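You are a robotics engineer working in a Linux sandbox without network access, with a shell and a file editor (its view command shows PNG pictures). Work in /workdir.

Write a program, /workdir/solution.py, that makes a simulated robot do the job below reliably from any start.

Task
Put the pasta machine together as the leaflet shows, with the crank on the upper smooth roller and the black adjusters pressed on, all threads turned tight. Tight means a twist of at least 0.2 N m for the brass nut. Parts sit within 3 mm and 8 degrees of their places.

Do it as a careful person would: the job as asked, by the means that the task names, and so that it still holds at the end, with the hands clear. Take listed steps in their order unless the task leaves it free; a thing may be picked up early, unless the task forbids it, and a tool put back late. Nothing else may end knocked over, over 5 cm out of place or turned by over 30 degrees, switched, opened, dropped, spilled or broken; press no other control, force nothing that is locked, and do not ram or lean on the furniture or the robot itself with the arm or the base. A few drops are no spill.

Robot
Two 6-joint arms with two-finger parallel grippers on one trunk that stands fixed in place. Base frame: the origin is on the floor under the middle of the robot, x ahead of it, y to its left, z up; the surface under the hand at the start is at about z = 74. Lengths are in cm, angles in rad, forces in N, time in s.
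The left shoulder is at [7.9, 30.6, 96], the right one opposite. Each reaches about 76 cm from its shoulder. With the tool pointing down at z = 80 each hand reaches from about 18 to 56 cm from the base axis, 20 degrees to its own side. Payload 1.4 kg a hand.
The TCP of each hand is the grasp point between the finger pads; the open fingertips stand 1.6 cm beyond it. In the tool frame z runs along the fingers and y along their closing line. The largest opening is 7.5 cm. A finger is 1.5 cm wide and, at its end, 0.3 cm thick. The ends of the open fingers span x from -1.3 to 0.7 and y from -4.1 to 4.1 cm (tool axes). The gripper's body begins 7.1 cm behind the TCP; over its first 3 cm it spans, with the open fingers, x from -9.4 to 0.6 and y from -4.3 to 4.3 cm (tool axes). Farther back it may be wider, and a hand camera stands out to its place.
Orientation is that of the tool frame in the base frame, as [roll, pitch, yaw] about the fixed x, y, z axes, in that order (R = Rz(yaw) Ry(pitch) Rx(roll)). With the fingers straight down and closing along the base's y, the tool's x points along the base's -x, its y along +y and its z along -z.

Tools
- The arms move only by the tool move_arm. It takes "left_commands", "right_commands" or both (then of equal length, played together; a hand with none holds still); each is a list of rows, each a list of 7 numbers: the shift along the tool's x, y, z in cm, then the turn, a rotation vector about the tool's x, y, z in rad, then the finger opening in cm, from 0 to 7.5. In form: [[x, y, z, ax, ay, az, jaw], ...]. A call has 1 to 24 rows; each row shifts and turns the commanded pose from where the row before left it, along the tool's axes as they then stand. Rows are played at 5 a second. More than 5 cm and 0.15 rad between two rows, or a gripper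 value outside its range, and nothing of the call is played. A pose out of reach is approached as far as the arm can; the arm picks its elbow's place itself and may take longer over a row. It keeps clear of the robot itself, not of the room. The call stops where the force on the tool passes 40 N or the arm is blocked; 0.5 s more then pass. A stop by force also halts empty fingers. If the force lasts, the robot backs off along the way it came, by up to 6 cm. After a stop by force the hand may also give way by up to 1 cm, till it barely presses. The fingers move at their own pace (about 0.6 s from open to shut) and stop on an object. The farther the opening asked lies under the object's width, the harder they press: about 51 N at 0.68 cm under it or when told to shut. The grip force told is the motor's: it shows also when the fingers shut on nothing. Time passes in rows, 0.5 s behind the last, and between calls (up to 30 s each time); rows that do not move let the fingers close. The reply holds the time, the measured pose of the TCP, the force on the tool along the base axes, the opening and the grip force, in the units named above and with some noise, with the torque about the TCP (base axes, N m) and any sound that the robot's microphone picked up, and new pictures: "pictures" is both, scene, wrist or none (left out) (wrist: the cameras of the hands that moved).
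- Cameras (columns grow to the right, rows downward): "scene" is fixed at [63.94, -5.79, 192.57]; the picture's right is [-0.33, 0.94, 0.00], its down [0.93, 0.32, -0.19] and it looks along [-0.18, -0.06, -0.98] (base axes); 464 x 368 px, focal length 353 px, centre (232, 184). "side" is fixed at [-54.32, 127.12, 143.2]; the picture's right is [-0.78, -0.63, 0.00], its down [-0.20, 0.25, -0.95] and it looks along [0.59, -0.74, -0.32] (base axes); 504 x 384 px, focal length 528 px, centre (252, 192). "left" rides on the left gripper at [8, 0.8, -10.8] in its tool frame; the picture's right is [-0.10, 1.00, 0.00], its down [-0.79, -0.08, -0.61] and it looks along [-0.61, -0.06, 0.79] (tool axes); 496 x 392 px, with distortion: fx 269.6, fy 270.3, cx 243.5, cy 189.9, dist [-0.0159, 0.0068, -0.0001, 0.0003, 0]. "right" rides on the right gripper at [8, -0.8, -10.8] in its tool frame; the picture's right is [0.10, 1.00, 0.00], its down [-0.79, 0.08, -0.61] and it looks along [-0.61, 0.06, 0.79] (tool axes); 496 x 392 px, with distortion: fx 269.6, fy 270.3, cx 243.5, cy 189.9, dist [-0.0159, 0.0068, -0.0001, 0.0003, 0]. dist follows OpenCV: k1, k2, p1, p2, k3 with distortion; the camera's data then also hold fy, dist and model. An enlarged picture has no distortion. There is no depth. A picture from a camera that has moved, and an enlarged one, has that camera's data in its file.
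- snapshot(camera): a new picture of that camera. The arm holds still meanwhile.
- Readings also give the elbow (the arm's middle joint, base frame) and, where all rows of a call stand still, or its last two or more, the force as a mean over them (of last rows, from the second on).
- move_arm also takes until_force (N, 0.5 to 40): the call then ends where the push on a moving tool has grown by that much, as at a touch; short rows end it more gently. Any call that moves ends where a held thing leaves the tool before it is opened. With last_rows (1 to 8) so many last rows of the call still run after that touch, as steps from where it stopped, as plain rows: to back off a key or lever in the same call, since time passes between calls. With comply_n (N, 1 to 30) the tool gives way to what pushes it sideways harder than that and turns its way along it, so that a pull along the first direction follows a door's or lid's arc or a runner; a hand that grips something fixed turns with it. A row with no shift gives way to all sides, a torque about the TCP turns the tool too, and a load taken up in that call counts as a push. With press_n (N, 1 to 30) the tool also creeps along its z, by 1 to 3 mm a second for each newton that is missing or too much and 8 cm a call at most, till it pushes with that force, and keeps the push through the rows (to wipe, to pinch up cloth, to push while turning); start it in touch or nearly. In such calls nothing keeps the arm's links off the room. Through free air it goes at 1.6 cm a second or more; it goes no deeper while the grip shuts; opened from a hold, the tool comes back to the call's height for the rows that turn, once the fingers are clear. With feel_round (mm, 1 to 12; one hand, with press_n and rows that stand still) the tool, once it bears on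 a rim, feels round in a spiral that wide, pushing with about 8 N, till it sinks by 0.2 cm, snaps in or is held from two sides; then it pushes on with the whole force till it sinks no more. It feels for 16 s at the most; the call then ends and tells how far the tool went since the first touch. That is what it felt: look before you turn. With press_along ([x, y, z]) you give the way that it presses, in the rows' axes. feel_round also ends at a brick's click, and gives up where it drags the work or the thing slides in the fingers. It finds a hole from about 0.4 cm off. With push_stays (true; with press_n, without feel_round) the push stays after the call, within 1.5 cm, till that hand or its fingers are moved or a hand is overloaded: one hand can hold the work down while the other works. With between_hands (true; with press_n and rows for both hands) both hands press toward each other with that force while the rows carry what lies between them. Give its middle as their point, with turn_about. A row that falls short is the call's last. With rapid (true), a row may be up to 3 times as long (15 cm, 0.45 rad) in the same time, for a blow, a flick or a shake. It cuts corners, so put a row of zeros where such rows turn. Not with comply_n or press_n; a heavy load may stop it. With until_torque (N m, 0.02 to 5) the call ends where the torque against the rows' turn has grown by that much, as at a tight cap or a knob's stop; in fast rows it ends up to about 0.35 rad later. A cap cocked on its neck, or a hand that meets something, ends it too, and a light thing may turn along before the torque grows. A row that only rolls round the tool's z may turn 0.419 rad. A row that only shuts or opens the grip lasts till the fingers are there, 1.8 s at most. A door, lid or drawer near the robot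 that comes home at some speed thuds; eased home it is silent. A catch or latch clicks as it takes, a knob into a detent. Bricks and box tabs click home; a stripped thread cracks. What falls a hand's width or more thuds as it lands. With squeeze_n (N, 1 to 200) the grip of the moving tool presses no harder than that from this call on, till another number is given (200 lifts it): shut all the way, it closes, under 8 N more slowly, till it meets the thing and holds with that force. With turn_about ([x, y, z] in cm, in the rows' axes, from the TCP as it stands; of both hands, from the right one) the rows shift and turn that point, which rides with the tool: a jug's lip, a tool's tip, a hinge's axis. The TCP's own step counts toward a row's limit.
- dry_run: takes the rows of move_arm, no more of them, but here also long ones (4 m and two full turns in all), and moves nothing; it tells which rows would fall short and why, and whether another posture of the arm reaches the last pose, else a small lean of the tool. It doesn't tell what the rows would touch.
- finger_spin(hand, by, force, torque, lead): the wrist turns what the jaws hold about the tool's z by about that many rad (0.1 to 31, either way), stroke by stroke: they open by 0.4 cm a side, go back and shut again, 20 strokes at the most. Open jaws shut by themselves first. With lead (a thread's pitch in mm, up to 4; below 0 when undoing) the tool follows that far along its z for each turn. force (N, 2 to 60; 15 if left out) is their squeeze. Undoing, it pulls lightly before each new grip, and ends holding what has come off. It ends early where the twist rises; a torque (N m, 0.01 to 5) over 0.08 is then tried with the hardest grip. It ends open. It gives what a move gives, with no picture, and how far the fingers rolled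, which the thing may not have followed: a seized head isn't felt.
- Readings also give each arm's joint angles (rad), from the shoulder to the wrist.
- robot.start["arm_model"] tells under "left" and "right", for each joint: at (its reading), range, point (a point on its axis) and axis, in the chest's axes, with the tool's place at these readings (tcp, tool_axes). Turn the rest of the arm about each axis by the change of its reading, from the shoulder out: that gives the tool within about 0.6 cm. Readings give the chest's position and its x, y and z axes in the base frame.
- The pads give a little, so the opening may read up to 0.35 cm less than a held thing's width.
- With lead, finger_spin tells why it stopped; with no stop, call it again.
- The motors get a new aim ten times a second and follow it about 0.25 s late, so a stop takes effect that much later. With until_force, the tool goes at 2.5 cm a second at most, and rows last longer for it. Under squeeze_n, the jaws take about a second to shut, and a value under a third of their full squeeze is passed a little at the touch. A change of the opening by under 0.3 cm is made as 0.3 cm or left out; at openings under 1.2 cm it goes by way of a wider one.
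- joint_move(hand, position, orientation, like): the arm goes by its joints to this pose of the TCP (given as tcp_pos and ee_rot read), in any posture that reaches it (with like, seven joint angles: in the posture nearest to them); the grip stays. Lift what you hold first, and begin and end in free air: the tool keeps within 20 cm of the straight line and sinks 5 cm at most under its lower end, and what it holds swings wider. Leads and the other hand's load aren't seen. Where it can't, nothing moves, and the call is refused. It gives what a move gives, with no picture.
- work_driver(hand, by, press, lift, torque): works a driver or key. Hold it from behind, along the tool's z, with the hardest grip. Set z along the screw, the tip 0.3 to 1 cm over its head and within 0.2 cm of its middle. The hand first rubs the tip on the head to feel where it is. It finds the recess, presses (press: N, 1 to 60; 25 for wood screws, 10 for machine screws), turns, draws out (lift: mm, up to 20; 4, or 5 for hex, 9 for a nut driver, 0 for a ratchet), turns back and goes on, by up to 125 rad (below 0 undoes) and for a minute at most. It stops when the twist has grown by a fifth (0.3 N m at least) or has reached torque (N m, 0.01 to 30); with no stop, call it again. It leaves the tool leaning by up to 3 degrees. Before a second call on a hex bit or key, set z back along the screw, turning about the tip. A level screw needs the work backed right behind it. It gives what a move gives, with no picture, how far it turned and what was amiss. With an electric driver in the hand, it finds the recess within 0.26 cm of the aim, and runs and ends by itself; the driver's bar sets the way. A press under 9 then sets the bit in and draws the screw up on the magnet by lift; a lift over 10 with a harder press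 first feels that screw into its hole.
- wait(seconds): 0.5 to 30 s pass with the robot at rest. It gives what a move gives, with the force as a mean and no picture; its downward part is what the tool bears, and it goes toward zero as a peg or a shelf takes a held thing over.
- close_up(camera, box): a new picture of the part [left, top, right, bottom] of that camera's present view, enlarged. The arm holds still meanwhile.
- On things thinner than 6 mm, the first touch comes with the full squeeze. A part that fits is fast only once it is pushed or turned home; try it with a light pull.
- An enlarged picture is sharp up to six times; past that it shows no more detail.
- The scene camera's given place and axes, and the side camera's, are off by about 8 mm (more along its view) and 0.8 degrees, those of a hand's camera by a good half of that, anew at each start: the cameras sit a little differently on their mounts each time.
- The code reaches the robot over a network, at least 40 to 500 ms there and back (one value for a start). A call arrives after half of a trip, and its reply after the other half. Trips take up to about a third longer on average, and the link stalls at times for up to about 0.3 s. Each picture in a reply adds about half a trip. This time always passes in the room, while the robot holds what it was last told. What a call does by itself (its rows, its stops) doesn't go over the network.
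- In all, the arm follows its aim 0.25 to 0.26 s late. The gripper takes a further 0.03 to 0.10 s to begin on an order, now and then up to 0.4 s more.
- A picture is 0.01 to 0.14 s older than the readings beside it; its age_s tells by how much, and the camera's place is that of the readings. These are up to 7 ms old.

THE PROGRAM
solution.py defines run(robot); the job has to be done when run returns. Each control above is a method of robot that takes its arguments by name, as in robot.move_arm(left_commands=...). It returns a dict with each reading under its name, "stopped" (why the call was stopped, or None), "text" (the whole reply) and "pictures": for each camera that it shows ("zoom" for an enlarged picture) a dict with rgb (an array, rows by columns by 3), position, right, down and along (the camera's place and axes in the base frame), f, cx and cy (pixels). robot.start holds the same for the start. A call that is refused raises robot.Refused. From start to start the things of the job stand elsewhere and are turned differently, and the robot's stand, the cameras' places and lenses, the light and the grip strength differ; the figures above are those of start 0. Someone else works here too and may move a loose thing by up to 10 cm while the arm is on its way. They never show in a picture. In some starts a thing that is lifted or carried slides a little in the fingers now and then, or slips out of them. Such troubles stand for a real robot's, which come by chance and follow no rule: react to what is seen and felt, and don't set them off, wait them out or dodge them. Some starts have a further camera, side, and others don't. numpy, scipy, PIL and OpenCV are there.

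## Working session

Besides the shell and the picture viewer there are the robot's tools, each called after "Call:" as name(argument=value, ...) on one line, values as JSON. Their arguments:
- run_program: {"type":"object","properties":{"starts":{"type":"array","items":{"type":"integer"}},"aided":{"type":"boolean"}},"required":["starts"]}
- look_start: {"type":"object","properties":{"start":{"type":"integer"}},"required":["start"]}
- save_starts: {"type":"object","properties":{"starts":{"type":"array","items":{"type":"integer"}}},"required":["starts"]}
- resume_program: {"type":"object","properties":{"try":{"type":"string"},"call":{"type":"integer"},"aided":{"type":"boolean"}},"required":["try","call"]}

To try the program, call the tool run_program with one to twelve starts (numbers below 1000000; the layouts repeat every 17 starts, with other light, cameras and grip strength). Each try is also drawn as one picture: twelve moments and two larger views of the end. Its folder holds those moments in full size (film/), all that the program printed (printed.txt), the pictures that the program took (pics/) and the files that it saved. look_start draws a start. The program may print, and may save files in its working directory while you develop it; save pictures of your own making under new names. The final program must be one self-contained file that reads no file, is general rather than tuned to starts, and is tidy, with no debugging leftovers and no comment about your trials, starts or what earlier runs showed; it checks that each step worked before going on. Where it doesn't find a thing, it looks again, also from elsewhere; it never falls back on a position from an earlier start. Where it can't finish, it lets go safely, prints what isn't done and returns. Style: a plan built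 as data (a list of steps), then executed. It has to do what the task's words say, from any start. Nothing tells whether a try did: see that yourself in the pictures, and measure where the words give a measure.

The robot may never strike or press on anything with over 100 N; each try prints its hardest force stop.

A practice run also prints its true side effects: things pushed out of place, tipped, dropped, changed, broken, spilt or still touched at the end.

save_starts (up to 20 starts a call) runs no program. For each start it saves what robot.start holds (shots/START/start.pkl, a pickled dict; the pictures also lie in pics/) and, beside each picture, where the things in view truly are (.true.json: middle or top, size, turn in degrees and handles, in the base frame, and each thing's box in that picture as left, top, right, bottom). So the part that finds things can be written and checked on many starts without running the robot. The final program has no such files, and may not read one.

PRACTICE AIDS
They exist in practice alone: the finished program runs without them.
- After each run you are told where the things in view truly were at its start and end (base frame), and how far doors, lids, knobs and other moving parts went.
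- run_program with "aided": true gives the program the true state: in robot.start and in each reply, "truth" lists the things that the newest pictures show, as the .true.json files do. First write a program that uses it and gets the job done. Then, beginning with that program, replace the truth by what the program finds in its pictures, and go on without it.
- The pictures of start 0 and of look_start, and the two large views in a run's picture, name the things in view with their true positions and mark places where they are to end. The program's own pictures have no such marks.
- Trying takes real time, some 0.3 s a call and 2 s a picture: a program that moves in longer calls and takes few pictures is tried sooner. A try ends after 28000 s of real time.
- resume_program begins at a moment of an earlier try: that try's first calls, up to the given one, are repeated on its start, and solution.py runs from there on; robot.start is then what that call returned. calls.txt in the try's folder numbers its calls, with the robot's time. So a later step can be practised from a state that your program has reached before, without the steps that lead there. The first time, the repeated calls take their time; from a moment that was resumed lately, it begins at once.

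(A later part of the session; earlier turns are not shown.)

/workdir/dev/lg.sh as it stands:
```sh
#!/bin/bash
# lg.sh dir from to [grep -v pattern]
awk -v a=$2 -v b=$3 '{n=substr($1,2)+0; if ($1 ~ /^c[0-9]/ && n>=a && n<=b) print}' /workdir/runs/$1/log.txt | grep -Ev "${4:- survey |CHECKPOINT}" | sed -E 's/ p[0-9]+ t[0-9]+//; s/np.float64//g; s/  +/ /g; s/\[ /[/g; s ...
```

Call:
run_program(starts=[133,118,2,3,7,9])

```text
start 133: the program ran to its end; ended at 787 s after 400 calls; force stops 0; side effects: none; picture: runs/059_start133/film.png
truly, at the start (base frame, cm): machine base middle [55.4, 6.3, 80.6], turned -89.0 degrees; smooth roller middle [45.7, 34.1, 76.6], turned -74.0 degrees; ribbed roller middle [51.9, 35.9, 76.6], turned -74.0 degrees; smooth roller middle [68.4, 43.5, 75.3], turned -83.0 degrees; ribbed roller middle [39.5, 32.2, 76.6], turned -74.0 degrees; slide block middle [67.3, 0.7, 75.0], turned 104.0 degrees; slide block middle [38.5, -13.2, 75.0], turned 165.0 degrees; side frame middle [56.3, -24.2, 79.9], turned -69.0 degrees; top bar middle [38.4, -26.6, 76.1], turned -136.0 degrees; slide block middle [77.4, 28.9, 75.0], turned 139.0 degrees; slide block middle [34.2, -13.1, 75.0], turned -180.0 degrees; side frame middle [58.8, -30.7, 79.9], turned -69.0 degrees; top bar middle [39.2, -44.0, 75.1], turned -164.0 degrees; gear guard middle [70.5, 17.0, 79.4], turned -26.0 degrees; crank handle middle [42.4, -2.1, 75.0], turned -90.0 degrees; brass nut middle [71.1, -25.3, 74.9], turned -180.0 degrees
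truly, at the end (base frame, cm): machine base middle [55.4, 6.3, 80.6], turned -89.0 degrees; smooth roller middle [45.7, 34.1, 76.6], turned -74.0 degrees; ribbed roller middle [51.9, 35.9, 76.6], turned -74.0 degrees; smooth roller middle [68.4, 43.5, 75.3], turned -83.0 degrees; ribbed roller middle [39.5, 32.2, 76.6], turned -74.0 degrees; slide block middle [67.3, 0.7, 75.0], turned 104.0 degrees; slide block middle [42.3, -3.1, 75.0], turned -121.0 degrees; side frame middle [56.3, -24.2, 79.9], turned -69.0 degrees; top bar middle [38.4, -26.6, 76.1], turned -136.0 degrees; slide block middle [77.4, 28.9, 75.0], turned 139.0 degrees; slide block middle [55.7, -46.3, 75.0], turned -150.0 degrees; side frame middle [58.8, -30.7, 79.9], turned -69.0 degrees; top bar middle [39.2, -44.0, 75.1], turned -164.0 degrees; gear guard middle [70.5, 17.0, 79.4], turned -26.0 degrees; crank handle middle [39.7, -11.0, 75.0], turned -95.0 degrees; brass nut middle [71.1, -25.3, 74.9], turned -180.0 degrees
['X', 0, 0]

start 118: the program ran to its end; ended at 1017 s after 550 calls; force stops 0; side effects: pm block1 on the floor; picture: runs/059_start118/film.png
truly, at the start (base frame, cm): machine base middle [55.3, 7.3, 80.6], turned -88.0 degrees; smooth roller middle [44.9, 35.9, 76.6], turned -91.0 degrees; ribbed roller middle [63.2, 45.6, 75.3], turned 95.0 degrees; smooth roller middle [57.9, 35.8, 76.6], turned -91.0 degrees; ribbed roller middle [38.4, 36.0, 76.6], turned -91.0 degrees; slide block middle [40.6, 21.2, 75.0], turned -160.0 degrees; slide block middle [52.5, 24.0, 75.0], turned 91.0 degrees; side frame middle [68.0, -17.5, 79.9], turned -89.0 degrees; top bar middle [57.3, -34.5, 75.1], turned 39.0 degrees; slide block middle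 [36.2, 17.1, 75.0], turned 91.0 degrees; slide block middle [39.9, -2.8, 75.0], turned 99.0 degrees; side frame middle [68.1, -24.5, 79.9], turned -89.0 degrees; top bar middle [34.8, -22.3, 75.1], turned -7.0 degrees; gear guard middle [71.0, 7.9, 79.4], turned -12.0 degrees; crank handle middle [39.2, 6.8, 75.0], turned -89.0 degrees; brass nut middle [60.6, -11.1, 74.9], turned 31.0 degrees
truly, at the end (base frame, cm): machine base middle [55.3, 7.3, 80.6], turned -88.0 degrees; smooth roller middle [44.9, 35.9, 76.6], turned -91.0 degrees; ribbed roller middle [63.2, 45.6, 75.3], turned 95.0 degrees; smooth roller middle [57.9, 35.8, 76.6], turned -91.0 degrees; ribbed roller middle [38.4, 36.0, 76.6], turned -91.0 degrees; slide block middle [57.6, -47.1, 75.0], turned -6.0 degrees; slide block middle [10.5, 88.4, 1.0], turned 32.0 degrees; side frame middle [68.0, -17.5, 79.9], turned -89.0 degrees; top bar middle [57.3, -34.5, 75.1], turned 39.0 degrees; slide block middle [49.8, -46.6, 74.9], turned 8.0 degrees; slide block middle [41.6, -9.5, 75.0], turned -91.0 degrees; side frame middle [68.1, -24.5, 79.9], turned -89.0 degrees; top bar middle [34.8, -22.3, 75.1], turned -7.0 degrees; gear guard middle [71.0, 7.9, 79.4], turned -12.0 degrees; crank handle middle [39.2, 7.2, 75.0], turned -88.0 degrees; brass nut middle [41.3, 16.6, 74.9], turned 75.0 degrees
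[0, 0, 0, 0, 0, 1]

start 2: the program ran to its end; ended at 432 s after 249 calls; force stops 0; side effects: pm frame1 is still touched; picture: runs/059_start2/film.png
truly, at the start (base frame, cm): machine base middle [45.5, 2.8, 80.6], turned -90.0 degrees; smooth roller middle [35.2, 31.5, 76.6], turned -90.0 degrees; ribbed roller middle [41.7, 31.5, 76.6], turned -90.0 degrees; smooth roller middle [48.2, 31.5, 76.6], turned -90.0 degrees; ribbed roller middle [28.7, 31.5, 76.6], turned -90.0 degrees; slide block middle [33.7, 13.7, 75.0], turned -24.0 degrees; slide block middle [27.6, 16.7, 75.0], turned 135.0 degrees; side frame middle [58.3, -24.1, 79.9], turned -115.0 degrees; top bar middle [29.6, -15.5, 75.1], turned -116.0 degrees; slide block middle [32.9, 7.6, 75.0], turned 166.0 degrees; slide block middle [41.1, -12.7, 75.0], turned -22.0 degrees; side frame middle [55.3, -30.5, 79.9], turned -115.0 degrees; top bar middle [38.1, -38.4, 75.1], turned -19.0 degrees; gear guard middle [58.0, 26.8, 79.4], turned -10.0 degrees; crank handle middle [29.5, -2.8, 75.0], turned -91.0 degrees; brass nut middle [58.1, 4.0, 74.9], turned 162.0 degrees
truly, at the end (base frame, cm): machine base middle [45.5, 2.8, 80.6], turned -90.0 degrees; smooth roller middle [35.2, 31.5, 76.6], turned -90.0 degrees; ribbed roller middle [41.7, 31.5, 76.6], turned -90.0 degrees; smooth roller middle [48.3, 31.5, 76.6], turned -90.0 degrees; ribbed roller middle [28.7, 31.5, 76.6], turned -90.0 degrees; slide block middle [46.3, 19.4, 75.0], turned -148.0 degrees; slide block middle [41.6, -48.2, 75.0], turned 30.0 degrees; side frame middle [57.2, -23.7, 79.9], turned -115.0 degrees; top bar middle [29.6, -15.5, 75.1], turned -116.0 degrees; slide block middle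 [44.8, -25.7, 75.0], turned 60.0 degrees; slide block middle [41.1, -12.7, 75.0], turned -22.0 degrees; side frame middle [55.0, -31.0, 80.0], turned -115.0 degrees; top bar middle [38.1, -38.4, 75.1], turned -19.0 degrees; gear guard middle [58.0, 26.8, 79.4], turned -10.0 degrees; crank handle middle [29.5, -2.8, 75.0], turned -91.0 degrees; brass nut middle [58.1, 4.0, 74.9], turned 162.0 degrees
CRASH

start 3: the program ran to its end; ended at 1051 s after 631 calls; force stops 0; side effects: none; picture: runs/059_start3/film.png
truly, at the start (base frame, cm): machine base middle [57.3, 5.9, 80.6], turned -92.0 degrees; smooth roller middle [44.0, 38.6, 76.6], turned -85.0 degrees; ribbed roller middle [50.5, 39.1, 76.6], turned -85.0 degrees; smooth roller middle [63.4, 46.7, 75.5], turned 43.0 degrees; ribbed roller middle [37.5, 38.0, 76.6], turned -85.0 degrees; slide block middle [40.6, 24.5, 75.0], turned -6.0 degrees; slide block middle [45.8, 10.5, 75.0], turned -22.0 degrees; side frame middle [60.2, -20.1, 79.9], turned -93.0 degrees; top bar middle [43.3, -20.8, 76.3], turned -88.0 degrees; slide block middle [44.4, -9.0, 75.0], turned 2.0 degrees; slide block middle [44.4, 19.4, 75.0], turned -94.0 degrees; side frame middle [59.9, -27.0, 79.9], turned -93.0 degrees; top bar middle [41.9, -26.8, 76.3], turned -103.0 degrees; gear guard middle [66.6, 26.5, 79.4], turned 119.0 degrees; crank handle middle [40.8, 1.5, 75.0], turned -90.0 degrees; brass nut middle [56.2, -12.5, 74.9], turned -134.0 degrees
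truly, at the end (base frame, cm): machine base middle [57.3, 5.9, 80.6], turned -92.0 degrees; smooth roller middle [44.0, 38.6, 76.6], turned -85.0 degrees; ribbed roller middle [50.5, 39.1, 76.6], turned -85.0 degrees; smooth roller middle [63.4, 46.7, 75.5], turned 43.0 degrees; ribbed roller middle [37.5, 38.0, 76.6], turned -85.0 degrees; slide block middle [41.7, -14.3, 75.0], turned -121.0 degrees; slide block middle [42.1, 13.1, 75.0], turned 149.0 degrees; side frame middle [60.2, -20.1, 79.9], turned -93.0 degrees; top bar middle [43.3, -20.8, 76.3], turned -88.0 degrees; slide block middle [44.4, -9.0, 75.0], turned 2.0 degrees; slide block middle [83.2, 42.6, 75.0], turned 106.0 degrees; side frame middle [59.9, -27.0, 79.9], turned -93.0 degrees; top bar middle [41.9, -26.8, 76.3], turned -103.0 degrees; gear guard middle [66.6, 26.5, 79.4], turned 119.0 degrees; crank handle middle [40.8, 1.5, 75.0], turned -90.0 degrees; brass nut middle [56.2, -12.5, 74.9], turned -134.0 degrees
[0, 0, 0, 0, 0, 0]

start 7: the program ran to its end; ended at 1673 s after 1188 calls; force stops 1, the hardest at 40 N; side effects: none; picture: runs/059_start7/film.png
truly, at the start (base frame, cm): machine base middle [51.4, -0.6, 80.6], turned -91.0 degrees; smooth roller middle [39.2, 27.6, 76.6], turned -85.0 degrees; ribbed roller middle [62.8, 29.9, 75.3], turned 67.0 degrees; smooth roller middle [52.1, 28.7, 76.6], turned -85.0 degrees; ribbed roller middle [32.7, 27.1, 76.6], turned -85.0 degrees; slide block middle [37.8, 13.6, 75.0], turned 168.0 degrees; slide block middle [62.1, -13.2, 75.0], turned 137.0 degrees; side frame middle [54.7, -26.5, 79.9], turned -85.0 degrees; top bar middle [36.3, -29.3, 76.3], turned -102.0 degrees; slide block middle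 [63.1, -19.2, 75.0], turned -84.0 degrees; slide block middle [65.8, 7.1, 75.0], turned 147.0 degrees; side frame middle [55.3, -33.5, 79.9], turned -85.0 degrees; top bar middle [28.9, -38.3, 75.1], turned 24.0 degrees; gear guard middle [68.4, -0.7, 79.4], turned 59.0 degrees; crank handle middle [36.4, 1.4, 75.0], turned -84.0 degrees; brass nut middle [36.5, -12.7, 74.9], turned 16.0 degrees
truly, at the end (base frame, cm): machine base middle [51.4, -0.6, 80.6], turned -91.0 degrees; smooth roller middle [39.2, 27.6, 76.6], turned -85.0 degrees; ribbed roller middle [45.1, 44.0, 75.3], turned -179.0 degrees; smooth roller middle [52.1, 28.7, 76.6], turned -86.0 degrees; ribbed roller middle [32.7, 27.1, 76.6], turned -85.0 degrees; slide block middle [72.7, 53.9, 75.0], turned 117.0 degrees; slide block middle [39.8, -9.4, 75.0], turned -119.0 degrees; side frame middle [54.7, -26.5, 79.9], turned -85.0 degrees; top bar middle [36.3, -29.3, 76.3], turned -102.0 degrees; slide block middle [74.7, -53.8, 75.0], turned -105.0 degrees; slide block middle [80.0, 23.8, 74.9], turned 101.0 degrees; side frame middle [55.3, -33.5, 79.9], turned -85.0 degrees; top bar middle [28.9, -38.3, 75.1], turned 24.0 degrees; gear guard middle [68.4, -0.7, 79.4], turned 59.0 degrees; crank handle middle [36.4, 1.4, 75.0], turned -84.0 degrees; brass nut middle [59.8, 36.5, 74.9], turned -4.0 degrees
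[0, 0, 'X', 'X', 0, 0, 0, 0, 0]

start 9: the program ran to its end; ended at 1287 s after 614 calls; force stops 1, the hardest at 40 N; side effects: none; picture: runs/059_start9/film.png
truly, at the start (base frame, cm): machine base middle [51.3, 11.0, 80.6], turned -91.0 degrees; smooth roller middle [39.2, 40.0, 76.6], turned -91.0 degrees; ribbed roller middle [45.7, 39.8, 76.6], turned -91.0 degrees; smooth roller middle [52.2, 39.7, 76.6], turned -91.0 degrees; ribbed roller middle [32.7, 40.1, 76.6], turned -91.0 degrees; slide block middle [72.0, 31.9, 75.0], turned -72.0 degrees; slide block middle [38.4, 17.1, 75.0], turned 123.0 degrees; side frame middle [64.9, -19.5, 79.9], turned -119.0 degrees; top bar middle [39.8, -24.9, 76.3], turned 100.0 degrees; slide block middle [33.7, 16.2, 75.0], turned 27.0 degrees; slide block middle [46.1, -9.4, 75.0], turned -63.0 degrees; side frame middle [61.5, -25.6, 79.9], turned -119.0 degrees; top bar middle [61.1, -10.1, 75.1], turned 92.0 degrees; gear guard middle [64.0, 2.9, 79.4], turned -165.0 degrees; crank handle middle [36.6, 2.4, 75.0], turned -110.0 degrees; brass nut middle [55.4, -39.5, 74.9], turned 56.0 degrees
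truly, at the end (base frame, cm): machine base middle [51.3, 11.0, 80.6], turned -91.0 degrees; smooth roller middle [39.2, 40.0, 76.6], turned -91.0 degrees; ribbed roller middle [45.7, 39.8, 76.6], turned -91.0 degrees; smooth roller middle [52.2, 39.7, 76.6], turned -91.0 degrees; ribbed roller middle [32.7, 40.1, 76.6], turned -91.0 degrees; slide block middle [72.0, 31.9, 75.0], turned -72.0 degrees; slide block middle [60.6, 32.4, 75.0], turned 116.0 degrees; side frame middle [64.9, -19.5, 79.9], turned -119.0 degrees; top bar middle [39.8, -24.9, 76.3], turned 100.0 degrees; slide block middle [42.2, -17.4, 75.0], turned 59.0 degrees; slide block middle [46.1, -9.4, 75.0], turned -63.0 degrees; side frame middle [61.3, -25.5, 79.9], turned -119.0 degrees; top bar middle [61.1, -10.1, 75.1], turned 92.0 degrees; gear guard middle [64.0, 2.9, 79.4], turned -165.0 degrees; crank handle middle [36.6, 2.4, 75.0], turned -110.0 degrees; brass nut middle [36.2, -8.2, 74.9], turned 96.0 degrees
[0, 1, 0, 0, 'X', 0, 0, 0]
```

```bash
cd /workdir; for s in 133 118 2 3 7 9; do echo == $s; grep -E "FAR|GRIP|TROUBLE|LOST|POOR|TEXT" runs/059_start$s/log.txt | awk '/FAR begin/{f=1} (f||!/GRIP/){print} /FAR ok/{f=0}' | sed -E 's/ p[0-9]+ t[0-9]+//; s/  +/ /g; s/slide //; s/brass //' | cut -c1-130 | head -42; done
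```

```text
== 133
c55 TROUBLE the left arm finds no free way 
c113 FAR begin nut [71.88 58.96 75. ] 0.92
c114 GRIP nut r 72.0 rest 0 w 2.44 cost 8.5 [ 0.43 -0.19 1.69] bank 20
c130 FAR TROUBLE the fingers missed the nut
c149 GRIP nut r 73.1 rest 0 w 2.44 cost 15.1 [ 0.81 -0.39 1.34] bank 31
c164 FAR TROUBLE the fingers missed the nut
c182 FAR TROUBLE no hand can get at the nut
c199 GRIP block r 37.4 rest 0 w 1.9 cost 3.9 [0.2 0. 1.6] bank 0
c232 FAR begin block [ 73.13 -11.44 75.05] 0.8
c233 GRIP block r 69.7 rest 0 w 1.9 cost 4.2 [0.6 0.08 1.2 ] bank -12
c250 FAR ok 0
c263 TROUBLE the fingers missed the block 
c280 FAR no chain
c294 TROUBLE the fingers missed the block 
c322 TROUBLE the left arm finds no free way 
c347 FAR no chain
c380 FAR begin block [71.93 -6.82 75.05] 0.84
c381 GRIP block r 69.9 rest 0 w 2.4 cost 4.1 [ 0.69 -0. 1.27] bank -0
c399 FAR ok 0
== 118
c81 FAR begin block [ 67.17 -12.93 74.89] 0.77
c82 GRIP block r 63.5 rest 0 w 1.9 cost 3.9 [0.2 0. 1.6] bank 0
c85 GRIP block r 63.8 rest 0 w 1.9 cost 8.3 [0.67 0.17 1.25] bank -20
c102 FAR ok 0
c110 TROUBLE the nut is not where it was 
c142 TROUBLE the fingers missed the block 
c171 TROUBLE the right arm finds no free way 
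c227 FAR begin nut [ 74.5 -38.18 74.84] 0.97
c228 GRIP nut r 69.0 rest 0 w 2.44 cost 0.7 [0.31 0. 1.41] bank 0
c246 FAR ok 0
c281 FAR begin block [72.57 50.09 74.89] 0.82
c282 GRIP block r 69.5 rest 0 w 1.9 cost 3.9 [0.2 0. 1.6] bank 0
c292 POOR: pick miss [0.41 0.09 0.55]
c293 GRIP block r 69.9 rest 0 w 1.9 cost 5.0 [ 0.67 -0.17 1.25] bank 20
c313 FAR ok 0
c361 FAR begin block [ 75.23 -33.66 74.89] 0.81
c362 GRIP block r 69.3 rest 0 w 1.9 cost 5.0 [0.67 0.17 1.25] bank -20
c380 FAR ok 0
c413 FAR begin nut [ 76.52 -33.34 74.84] 0.98
c414 GRIP nut r 70.6 rest 0 w 2.44 cost 3.0 [0.74 0. 1.29] bank 0
c436 FAR ok 0
c469 FAR begin block [73.33 52.1 74.89] 0.87
c470 GRIP block r 70.9 rest 0 w 1.9 cost 8.3 [ 0.67 -0.17 1.25] bank 20
c485 TEXT ['heard: thud, thud', 'stopped in row 24 (left hand): the held thing left the tool; the commanded pose is now the measur
c486 TEXT ['heard: thud, thud, thud, thud'] 'thud, thud, thud, thud'
c486 LOST block [ 46.06 -10.58 94.36]
c486 FAR TROUBLE the block slipped out of the fingers
c532 GRIP block r 49.5 rest 0 w 2.4 cost 0.0 [0. 0. 1.4] bank -0
c548 FAR ok 1
== 2
c53 TROUBLE the right arm finds no free way 
c109 FAR begin nut [ 76.96 -27.51 74.84] 0.91
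c109 GRIP nut r 71.0 rest 0 w 2.44 cost 5.5 [0.71 0.19 1.27] bank -20
c126 FAR ok 0
c156 TEXT ['heard: thud', 'stopped in row 7 (right hand): the held thing left the tool; the commanded pose is now the measured one
c157 LOST block [40.01 16.32 92.85]
c157 TROUBLE the block slipped out of the fingers 
c206 FAR begin block [ 76.62 -31.1 74.89] 0.89
c206 GRIP block r 70.6 rest 0 w 2.4 cost 0.7 [0.5 0. 1.49] bank -0
c227 FAR ok 0
c244 TROUBLE the right arm finds no free way 
== 3
c102 FAR begin block [ 70.56 -48.53 74.94] 0.88
c103 GRIP block r 67.2 rest 0 w 2.4 cost 0.7 [0.5 0. 1.49] bank 0
c123 FAR ok 0
c138 TEXT ['stopped in row 18 (right hand): the arm was blocked; the commanded pose is now the measured one'] None
c183 FAR begin nut [72.68 -8. 74.89] 0.91
c184 GRIP nut r 70.2 rest 0 w 2.44 cost 3.0 [0.74 0. 1.29] bank -0
c202 FAR ok 0
c202 TROUBLE no pick 
c227 TROUBLE the right arm finds no free way 
c310 FAR begin nut [ 77.2 -33.94 74.89] 0.97
c311 GRIP nut r 71.3 rest 0 w 2.44 cost 5.5 [0.71 0.19 1.27] bank -20
c328 FAR ok 0
c339 TROUBLE the left arm finds no free way 
c435 FAR begin block [44.97 11.14 74.94] 0.8
c436 GRIP block r 43.3 rest 0 w 2.4 cost 0.0 [0. 0. 1.4] bank 0
c452 FAR ok 0
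c530 FAR begin nut [73.52 53.09 74.89] 0.69
c531 GRIP nut r 71.4 rest 0 w 2.44 cost 5.5 [ 0.71 -0.19 1.27] bank 20
c550 FAR ok 0
c609 FAR begin block [ 74.76 -39.65 74.94] 0.87
c610 GRIP block r 69.4 rest 0 w 2.4 cost 0.7 [0.5 0. 1.49] bank -0
c629 FAR ok 0
== 7
c106 FAR begin block [65.2 6.78 74.65] 0.79
c107 GRIP block r 63.6 rest 0 w 1.9 cost 3.8 [0.43 0. 1.43] bank 0
c125 FAR ok 0
c187 FAR begin nut [76.64 35.06 74.6 ] 0.94
c188 GRIP nut r 70.8 rest 0 w 2.44 cost 4.2 [ 0.64 -0.09 1.23] bank 12
c205 FAR ok 0
c282 FAR begin block [76.35 24.22 74.65] 0.83
c283 GRIP block r 70.6 rest 0 w 2.4 cost 10.2 [0.81 0.39 1.34] bank -31
c296 FAR TROUBLE the fingers missed the block
c342 GRIP ribbed roller r 56.1 rest 0 w 2.6 cost 0.8 [-0.55 0. 0.91] bank -20
c344 GRIP ribbed roller r 56.1 rest 0 w 2.6 cost 0.8 [0.56 0. 0.8 ] bank 10
c362 GRIP block r 71.3 rest 5 w 2.0 cost 11.2 [ 0.46 -0. 1.71] bank -0
c380 FAR TROUBLE the fingers missed the block
c425 GRIP block r 71.2 rest 5 w 2.0 cost 11.2 [ 0.46 -0. 1.71] bank 0
c429 FAR TROUBLE no hand can get at the block
c474 GRIP block r 57.2 rest 0 w 2.4 cost 0.7 [0.5 0. 1.49] bank 0
c534 FAR begin block [ 74.37 -52.28 74.68] 0.74
c538 GRIP block r 71.5 rest 5 w 2.0 cost 11.2 [0.46 0. 1.71] bank -0
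c548 POOR: pick miss [-0.52 0.22 -1.62]
c549 FAR TROUBLE no hand can get at the block
c597 GRIP block r 71.4 rest 5 w 2.0 cost 9.6 [ 0.46 -0. 1.71] bank 29
c599 GRIP block r 71.5 rest 5 w 2.0 cost 11.2 [0.46 0. 1.71] bank -1
c608 POOR: pick miss [ 0.32 -0.16 0.93]
c609 FAR TROUBLE no hand can get at the block
c658 GRIP block r 71.4 rest 5 w 2.0 cost 9.6 [ 0.46 -0. 1.71] bank 29
c667 TEXT ['stopped in row 1 (right hand): the held thing left the tool; the commanded pose is now the measured one'] None
c671 TEXT ['stopped in row 2 (right hand): the force on the tool passed its limit at 40 N (the readings are from after the stop); 
c673 FAR TROUBLE the fingers missed the block
c720 GRIP nut r 49.6 rest 0 w 2.44 cost 0.7 [0.15 0. 1.52] bank 0
c738 GRIP nut r 51.5 rest 0 w 2.44 cost 5.5 [0.71 0.19 1.27] bank -20
c800 FAR begin nut [ 76.53 -41.83 74.6 ] 0.96
c801 GRIP nut r 71.5 rest 0 w 2.44 cost 5.5 [0.71 0.19 1.27] bank -20
c819 FAR ok 0
c898 FAR begin block [75.42 39.77 74.65] 0.86
c900 GRIP block r 70.1 rest 0 w 1.9 cost 4.2 [ 0.6 -0.08 1.2 ] bank 12
c918 FAR ok 0
c980 FAR begin block [74.41 38.25 74.53] 0.77
c981 GRIP block r 68.9 rest 3 w 2.4 cost 5.0 [0.65 0. 1.73] bank 0
c999 FAR ok 0
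c1083 FAR begin nut [73.57 49.58 74.6 ] 0.93
c1084 GRIP nut r 70.3 rest 0 w 2.44 cost 3.0 [0.74 0. 1.29] bank 0
c1104 FAR ok 0
== 9
c82 FAR begin block [74.47 46.53 74.93] 0.88
c83 GRIP block r 70.4 rest 0 w 2.4 cost 4.2 [ 0.6 -0.08 1.2 ] bank 12
c104 FAR ok 0
c140 FAR begin nut [73.85 50.03 74.88] 0.95
c141 GRIP nut r 70.7 rest 0 w 2.44 cost 4.2 [ 0.64 -0.09 1.23] bank 12
c146 FAR TROUBLE the nut is not where it was
c164 GRIP nut r 61.3 rest 0 w 2.44 cost 0.7 [0.27 0. 1.45] bank -0
c185 FAR ok 1
c234 FAR begin block [ 74.55 -44.51 74.93] 0.89
c235 GRIP block r 70.1 rest 0 w 1.9 cost 5.0 [0.67 0.17 1.25] bank -20
c254 FAR ok 0
c287 FAR begin block [75.69 42.24 74.93] 0.89
c288 GRIP block r 70.8 rest 0 w 2.4 cost 0.7 [0.5 0. 1.49] bank 0
c306 FAR ok 0
c342 FAR begin nut [78.82 31.11 75.15] 0.79
c342 FAR TROUBLE no hand can get at the nut
c359 FAR TROUBLE no hand can get at the nut
c375 FAR TROUBLE no hand can get at the nut
c392 GRIP block r 37.9 rest 0 w 1.9 cost 7.5 [0.6 0.08 1.2 ] bank -12
c423 FAR begin block [ 75.18 -35.75 74.93] 0.86
c424 GRIP block r 69.4 rest 0 w 1.9 cost 7.5 [0.6 0.08 1.2 ] bank -12
c443 FAR ok 0
c455 TEXT ['stopped in row 22 (left hand): the force on the tool passed its limit at 40 N (the readings are from after the stop); 
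c455 TROUBLE the left arm was stopped on its way 
c534 FAR begin nut [72.45 51.11 74.88] 0.94
c535 GRIP nut r 69.7 rest 0 w 2.44 cost 3.0 [0.74 0. 1.29] bank -0
c554 FAR ok 0
c588 FAR begin block [74.98 40.58 74.93] 0.87
c589 GRIP block r 69.8 rest 0 w 2.4 cost 0.7 [0.5 0. 1.49] bank -0
c596 GRIP block r 69.8 rest 0 w 2.4 cost 0.7 [0.5 0. 1.49] bank -0
c612 FAR ok 0
```

```bash
cd /workdir; X=" survey |CHECKPOINT| sight |rivals"; bash dev/lg.sh 059_start133 250 296 "$X"; echo; bash dev/lg.sh 059_start118 102 143 "$X"; echo;  bash dev/lg.sh 059_start2 227 250 "$X"; tail -12 runs/059_start2/log.txt | cut -c1-160; echo; bash dev/lg.sh 059_start9 443 456 "$X"; echo; bash dev/lg.sh 059_start3 123 140 "$X"
```

```text
c250 FAR ok 0
c250 GRIP slide block r 59.4 rest 0 w 2.4 cost 14.4 [.16 .08 1.87] bank -12
c252 thing slide block score .81 [-.11 .07 .14] turn 1.3 [42.57 16.71 75.2]
c252 pick right slide block off .19 1.3 room .27 margin .40
c254 closing [-.01 -0. .03]
c263 TROUBLE the fingers missed the slide block 
c280 FAR no chain
c281 GRIP slide block r 60.6 rest 0 w 2.4 cost 10.4 [.32 .08 1.62] bank -12
c283 thing slide block score .84 [-.09 .11 -.03] turn 1.5 [44.48 16.79 75.01]
c283 pick right slide block off .17 1.5 room .28 margin .99
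c285 closing [.16 0. 0.]
c294 TROUBLE the fingers missed the slide block 

c102 FAR ok 0
c103 GRIP brass nut r 68.6 rest 0 w 2.44 cost 7.2 [.36 -.09 1.65] bank 12
c106 thing brass nut score .20 [.04 -.28 .76] turn .0 [61.42 -10.87 75.6]
c110 thing brass nut score .26 [1.86 -5.1 -.02] turn .0 [63.24 -15.69 74.81]
c110 TROUBLE the brass nut is not where it was 
c126 GRIP slide block r 36.2 rest 0 w 1.9 cost 11.3 [.39 -.17 1.66] bank 20
c129 thing slide block score .89 [.18 .11 .1] turn .3 [41.34 21.68 74.99]
c129 pick left slide block off .23 .3 room .28 margin .32
c134 closing [.17 -.05 -.15]
c142 TROUBLE the fingers missed the slide block 

c227 FAR ok 0
c227 GRIP brass nut r 40.3 rest 0 w 2.44 cost 5.5 [.71 .19 1.27] bank -20
c229 thing brass nut score .82 [-.35 -.11 -.11] turn .2 [45.55 -36.07 74.73]
c229 pick right brass nut off .38 .2 room .25 margin .66
c231 closing [-.04 .01 .02]
c235 held brass nut support .70 seen 114 [.22 .03 .1] [-.28 .12 .14] width 2.33
c236 held brass nut support .45 seen 132 [-.19 -.1 -.04] [.66 -1.03 -.89] width 2.33
c236 held brass nut support .57 seen 128 [-.44 .03 -.71] [.31 3.91 -.82] width 2.33
c238 held brass nut support .73 seen 116 [.01 .01 -.01] [-.06 .15 .01] width 2.33
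c240 put brass nut [-.01 -0. -.34]
c244 TROUBLE the right arm finds no free way 
c249 Traceback (most recent call last):
c249 END real 407 cpu 77 rss 610
    unseen = clear_the_view(world, False)
  File "solution.py", line 2240, in clear_the_view
    travel(world, arm, poses[np.argmin(hidden + 1e9 * (arm_room(arm, np.array(poses)) < 8))])
    ~~~~~~^^^^^^^^^^^^^^^^^^^^^^^^^^^^^^^^^^^^^^^^^^^^^^^^^^^^^^^^^^^^^^^^^^^^^^^^^^^^^^^^^^^
  File "solution.py", line 2191, in travel
    go_along(world, arm, corners, rest)
    ~~~~~~~~^^^^^^^^^^^^^^^^^^^^^^^^^^^
  File "solution.py", line 2200, in go_along
    raise NoWay(f"the {arm.hand} arm finds no free way")
<run_path>.NoWay: the right arm finds no free way

c249 p104 t432 END real 407 cpu 77 rss 610

c443 FAR ok 0
c444 GRIP slide block r 32.8 rest 0 w 2.4 cost 10.0 [.25 0. 1.93] bank 1
c446 thing slide block score .91 [.02 .03 -.01] turn 1.7 [35.24 15.22 74.93]
c446 pick left slide block off .09 1.7 room .12 margin .31
c449 closing [.05 .06 -.07]
c453 held slide block support .77 seen 129 [-.05 .02 -.02] [-.05 -.16 -.07] width 2.29
c455 TEXT ['stopped in row 22 (left hand): the force on the tool passed its limit at 40 N (the readings are from after the stop); the commanded pose is now the measured one'] None
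c455 stopped left stopped in row 22 (left hand): the force on the tool passed its limit at 40 N (the readings are from after the stop); the commanded pose is now the measured one
c455 TROUBLE the left arm was stopped on its way 

c123 FAR ok 0
c123 GRIP brass nut r 33.9 rest 0 w 2.44 cost 4.2 [.64 .09 1.23] bank -12
c126 thing brass nut score .82 [-.24 -.04 .05] turn .1 [38.67 -38.21 74.94]
c126 pick right brass nut off .25 .1 room .40 margin .52
c129 closing [-.05 -.11 .14]
c133 held brass nut support .64 seen 104 [.04 -.01 0.] [.02 -.08 .03] width 2.34
c134 held brass nut support .44 seen 122 [-.15 .01 -.02] [.06 .14 -.15] width 2.34
c134 held brass nut support .53 seen 110 [-.55 -.02 -.64] [.63 -1.73 -.67] width 2.34
c136 held brass nut support .57 seen 106 [-0. -0. -0.] [.02 -.15 -.03] width 2.34
c136 held brass nut support .76 seen 155 [-.04 .02 -.02] [.2 -7.43 -.41] width 2.34
c138 TEXT ['stopped in row 18 (right hand): the arm was blocked; the commanded pose is now the measured one'] None
c138 stopped right stopped in row 18 (right hand): the arm was blocked; the commanded pose is now the measured one
c138 put brass nut [-.98 -.27 -.36]
```

```bash
cd /workdir; cat src/b_kin.py; ls runs/059_start2/film runs/059_start9/film | tr '\n' ' '; ls runs/059_start2/pics | tail -5;  sed -n 236,249p runs/059_start2/calls.txt | tr '\n' ';'; sed -n 452,457p runs/059_start9/calls.txt | tr '\n' ';'
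```

```text
# ---------------------------------------------------------------- arm kinematics

class Kinematics:
    """Closed-form model of one arm: swivel, shoulder, elbow, wrist pitch, wrist roll, tool spin."""

    UPPER, FORE, FORE_BEND = 26.4, math.hypot(24.5, 6.0), math.atan2(24.5, 6.0)
    OUTSET, NECK, REACH, CRANK, STRAIGHTEST = 2.0, 7.4, 16.63, 4.4, 0.4
    HOME = np.diag([-1.0, 1.0, -1.0])

    def __init__(self, start, hand):
        model = start["arm_model"][hand]
        chest = np.array(start["chest position"], float)
        self.root = np.array([model["point"][0][0], model["point"][0][1], model["point"][1][2]]) + chest
        self.side = -1.0 if hand == "left" else 1.0
        self.limits = np.array([model["range"][i] for i in (0, 1, 3, 4, 5, 6)])
        self.least = np.where(np.arange(6) == 2, self.STRAIGHTEST, self.limits[:, 0])

    def solve(self, T):
        """Joint angles (n, 6), the margin to the nearest limit in rad, and elbow and wrist points."""
        T = np.asarray(T).reshape(-1, 4, 4)
        R = T[:, :3, :3]
        centre = T[:, :3, 3] - self.REACH * R[:, :, 2] - self.CRANK * R[:, :, 0] - self.root
        swivel = np.arctan2(centre[:, 1], centre[:, 0])
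        c, s = np.cos(swivel)[:, None], np.sin(swivel)[:, None]
        B = R @ self.HOME
        M0, M1, M2 = c * B[:, 0] + s * B[:, 1], c * B[:, 1] - s * B[:, 0], B[:, 2]
        pitch = np.arctan2(M0[:, 2], M2[:, 2])
        roll = -np.arcsin(np.clip(M1[:, 2], -1, 1))
        spin = np.arctan2(M1[:, 0], M1[:, 1])
        r = np.hypot(centre[:, 0], centre[:, 1]) - self.OUTSET + self.NECK * np.sin(pitch)
        z = centre[:, 2] + self.NECK * np.cos(pitch)
        span = np.hypot(r, z)
        cos = (span ** 2 - self.UPPER ** 2 - self.FORE ** 2) / (2 * self.UPPER * self.FORE)
        bend = np.arccos(np.clip(cos, -1, 1))
        shoulder = np.arctan2(r, z) - np.arctan2(self.FORE * np.sin(bend), self.UPPER + self.FORE * np.cos(bend))
        elbow = bend - self.FORE_BEND + math.pi / 2
        q = np.stack([self.side * swivel, shoulder, elbow, pitch - shoulder - elbow + math.pi,
                      math.pi / 2 - self.side * roll, -self.side * spin], 1)
        margin = np.minimum(q - self.limits[:, 0], self.limits[:, 1] - q).min(1)
        margin = np.minimum(margin, np.where(cos < 1, bend - 0.25, -0.25 - (span - self.UPPER - self.FORE) / 10))
        out = np.concatenate([c, s, 0 * c], 1)
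        joint = lambda radius, height: self.root + (radius[:, None] + self.OUTSET) * out + height[:, None] * EZ
        points = np.stack([joint(self.UPPER * np.sin(shoulder), self.UPPER * np.cos(shoulder)), joint(r, z),
                           centre + self.root], 1)
        return q, margin, points

    def margin(self, T):
        return self.solve(T)[1]

    def chain(self, q):
        """The tool's pose, and a point on each joint's axis and the axis."""
        pitch = q[1] + q[2] + q[3] - math.pi
        fore = q[1] + q[2] - math.pi / 2 + self.FORE_BEND
        swivel = rot(EZ * self.side * q[0])
        out, across = swivel[:, 0], swivel[:, 1]
        shoulder = self.root + self.OUTSET * out
        elbow = shoulder + self.UPPER * (math.sin(q[1]) * out + math.cos(q[1]) * EZ)
        wrist = elbow + self.FORE * (math.sin(fore) * out + math.cos(fore) * EZ)
        neck = swivel @ rot(EY * pitch)
        centre = wrist - self.NECK * neck[:, 2]
        R = neck @ rot(EX * self.side * (math.pi / 2 - q[4])) @ rot(-EZ * self.side * q[5]) @ self.HOME
        axes = np.array([self.side * EZ, across, across, across, -self.side * neck[:, 0], self.side * R[:, 2]])
        T = pose(centre + self.REACH * R[:, 2] + self.CRANK * R[:, 0], R)
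        return T, np.array([self.root, shoulder, elbow, wrist, centre, centre]), axes

    def forward(self, q):
        return self.chain(q)[0]

    def jacobian(self, q, point):
        """Shift of a point that rides on the tool, and the turn, per rad of each joint (6 x 6)."""
        _, origins, axes = self.chain(q)
        return np.vstack([np.cross(axes, point - origins).T, axes.T])

    def holding_torque(self, q):
        """What the motors give to carry the arm's own weight, in N m."""
        T, origins, axes = self.chain(q)
        masses = ((1, 1.2, (origins[1] + origins[2]) / 2), (2, 0.85, (origins[2] + origins[3]) / 2), (3, 0.45, origins[3]),
                  (4, 0.4, origins[4]), (5, 0.7, apply(T, (-self.CRANK, 0, -10))))
        return sum((np.arange(6) <= link) * np.cross(axes, at - origins)[:, 2] * mass * 0.0981 for link, mass, at in masses)


def read_pose(reply, hand):
    return pose(reply[hand + "_tcp_pos"], Rotation.from_euler("xyz", reply[hand + "_ee_rot"]).as_matrix())


def read_joints(reply, hand):
    return np.array(reply[hand + "_joint angles"], float)[[0, 1, 3, 4, 5, 6]]
runs/059_start2/film: 00_0s.png 01_27s.png 02_54s.png 03_72s.png 04_94s.png 05_124s.png 06_157s.png 07_194s.png 08_249s.png 09_289s.png 10_358s.png 11_432s.png  runs/059_start9/film: 00_0s.png 01_63s.png 02_103s.png 03_163s.png 04_278s.png 05_413s.png 06_549s.png 07_724s.png 08_824s.png 09_981s.png 10_1096s.png 11_1287s.png 270_zoom.png
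271_zoom.json
271_zoom.png
273_zoom.json
273_zoom.png
236 406.8 s close_up;237 412.7 s move_arm;238 412.9 s close_up;239 414.8 s move_arm;240 416.9 s move_arm;241 418.1 s move_arm;242 419.4 s move_arm;243 422.1 s move_arm;244 423.8 s move_arm;245 425.7 s wait;246 426.8 s move_arm;247 428.4 s move_arm;248 430.6 s move_arm;249 432.3 s move_arm;452 937.4 s move_arm;453 937.9 s close_up;454 939.3 s joint_move;455 945.2 s move_arm;456 946.6 s wait;457 949.0 s move_arm;
```

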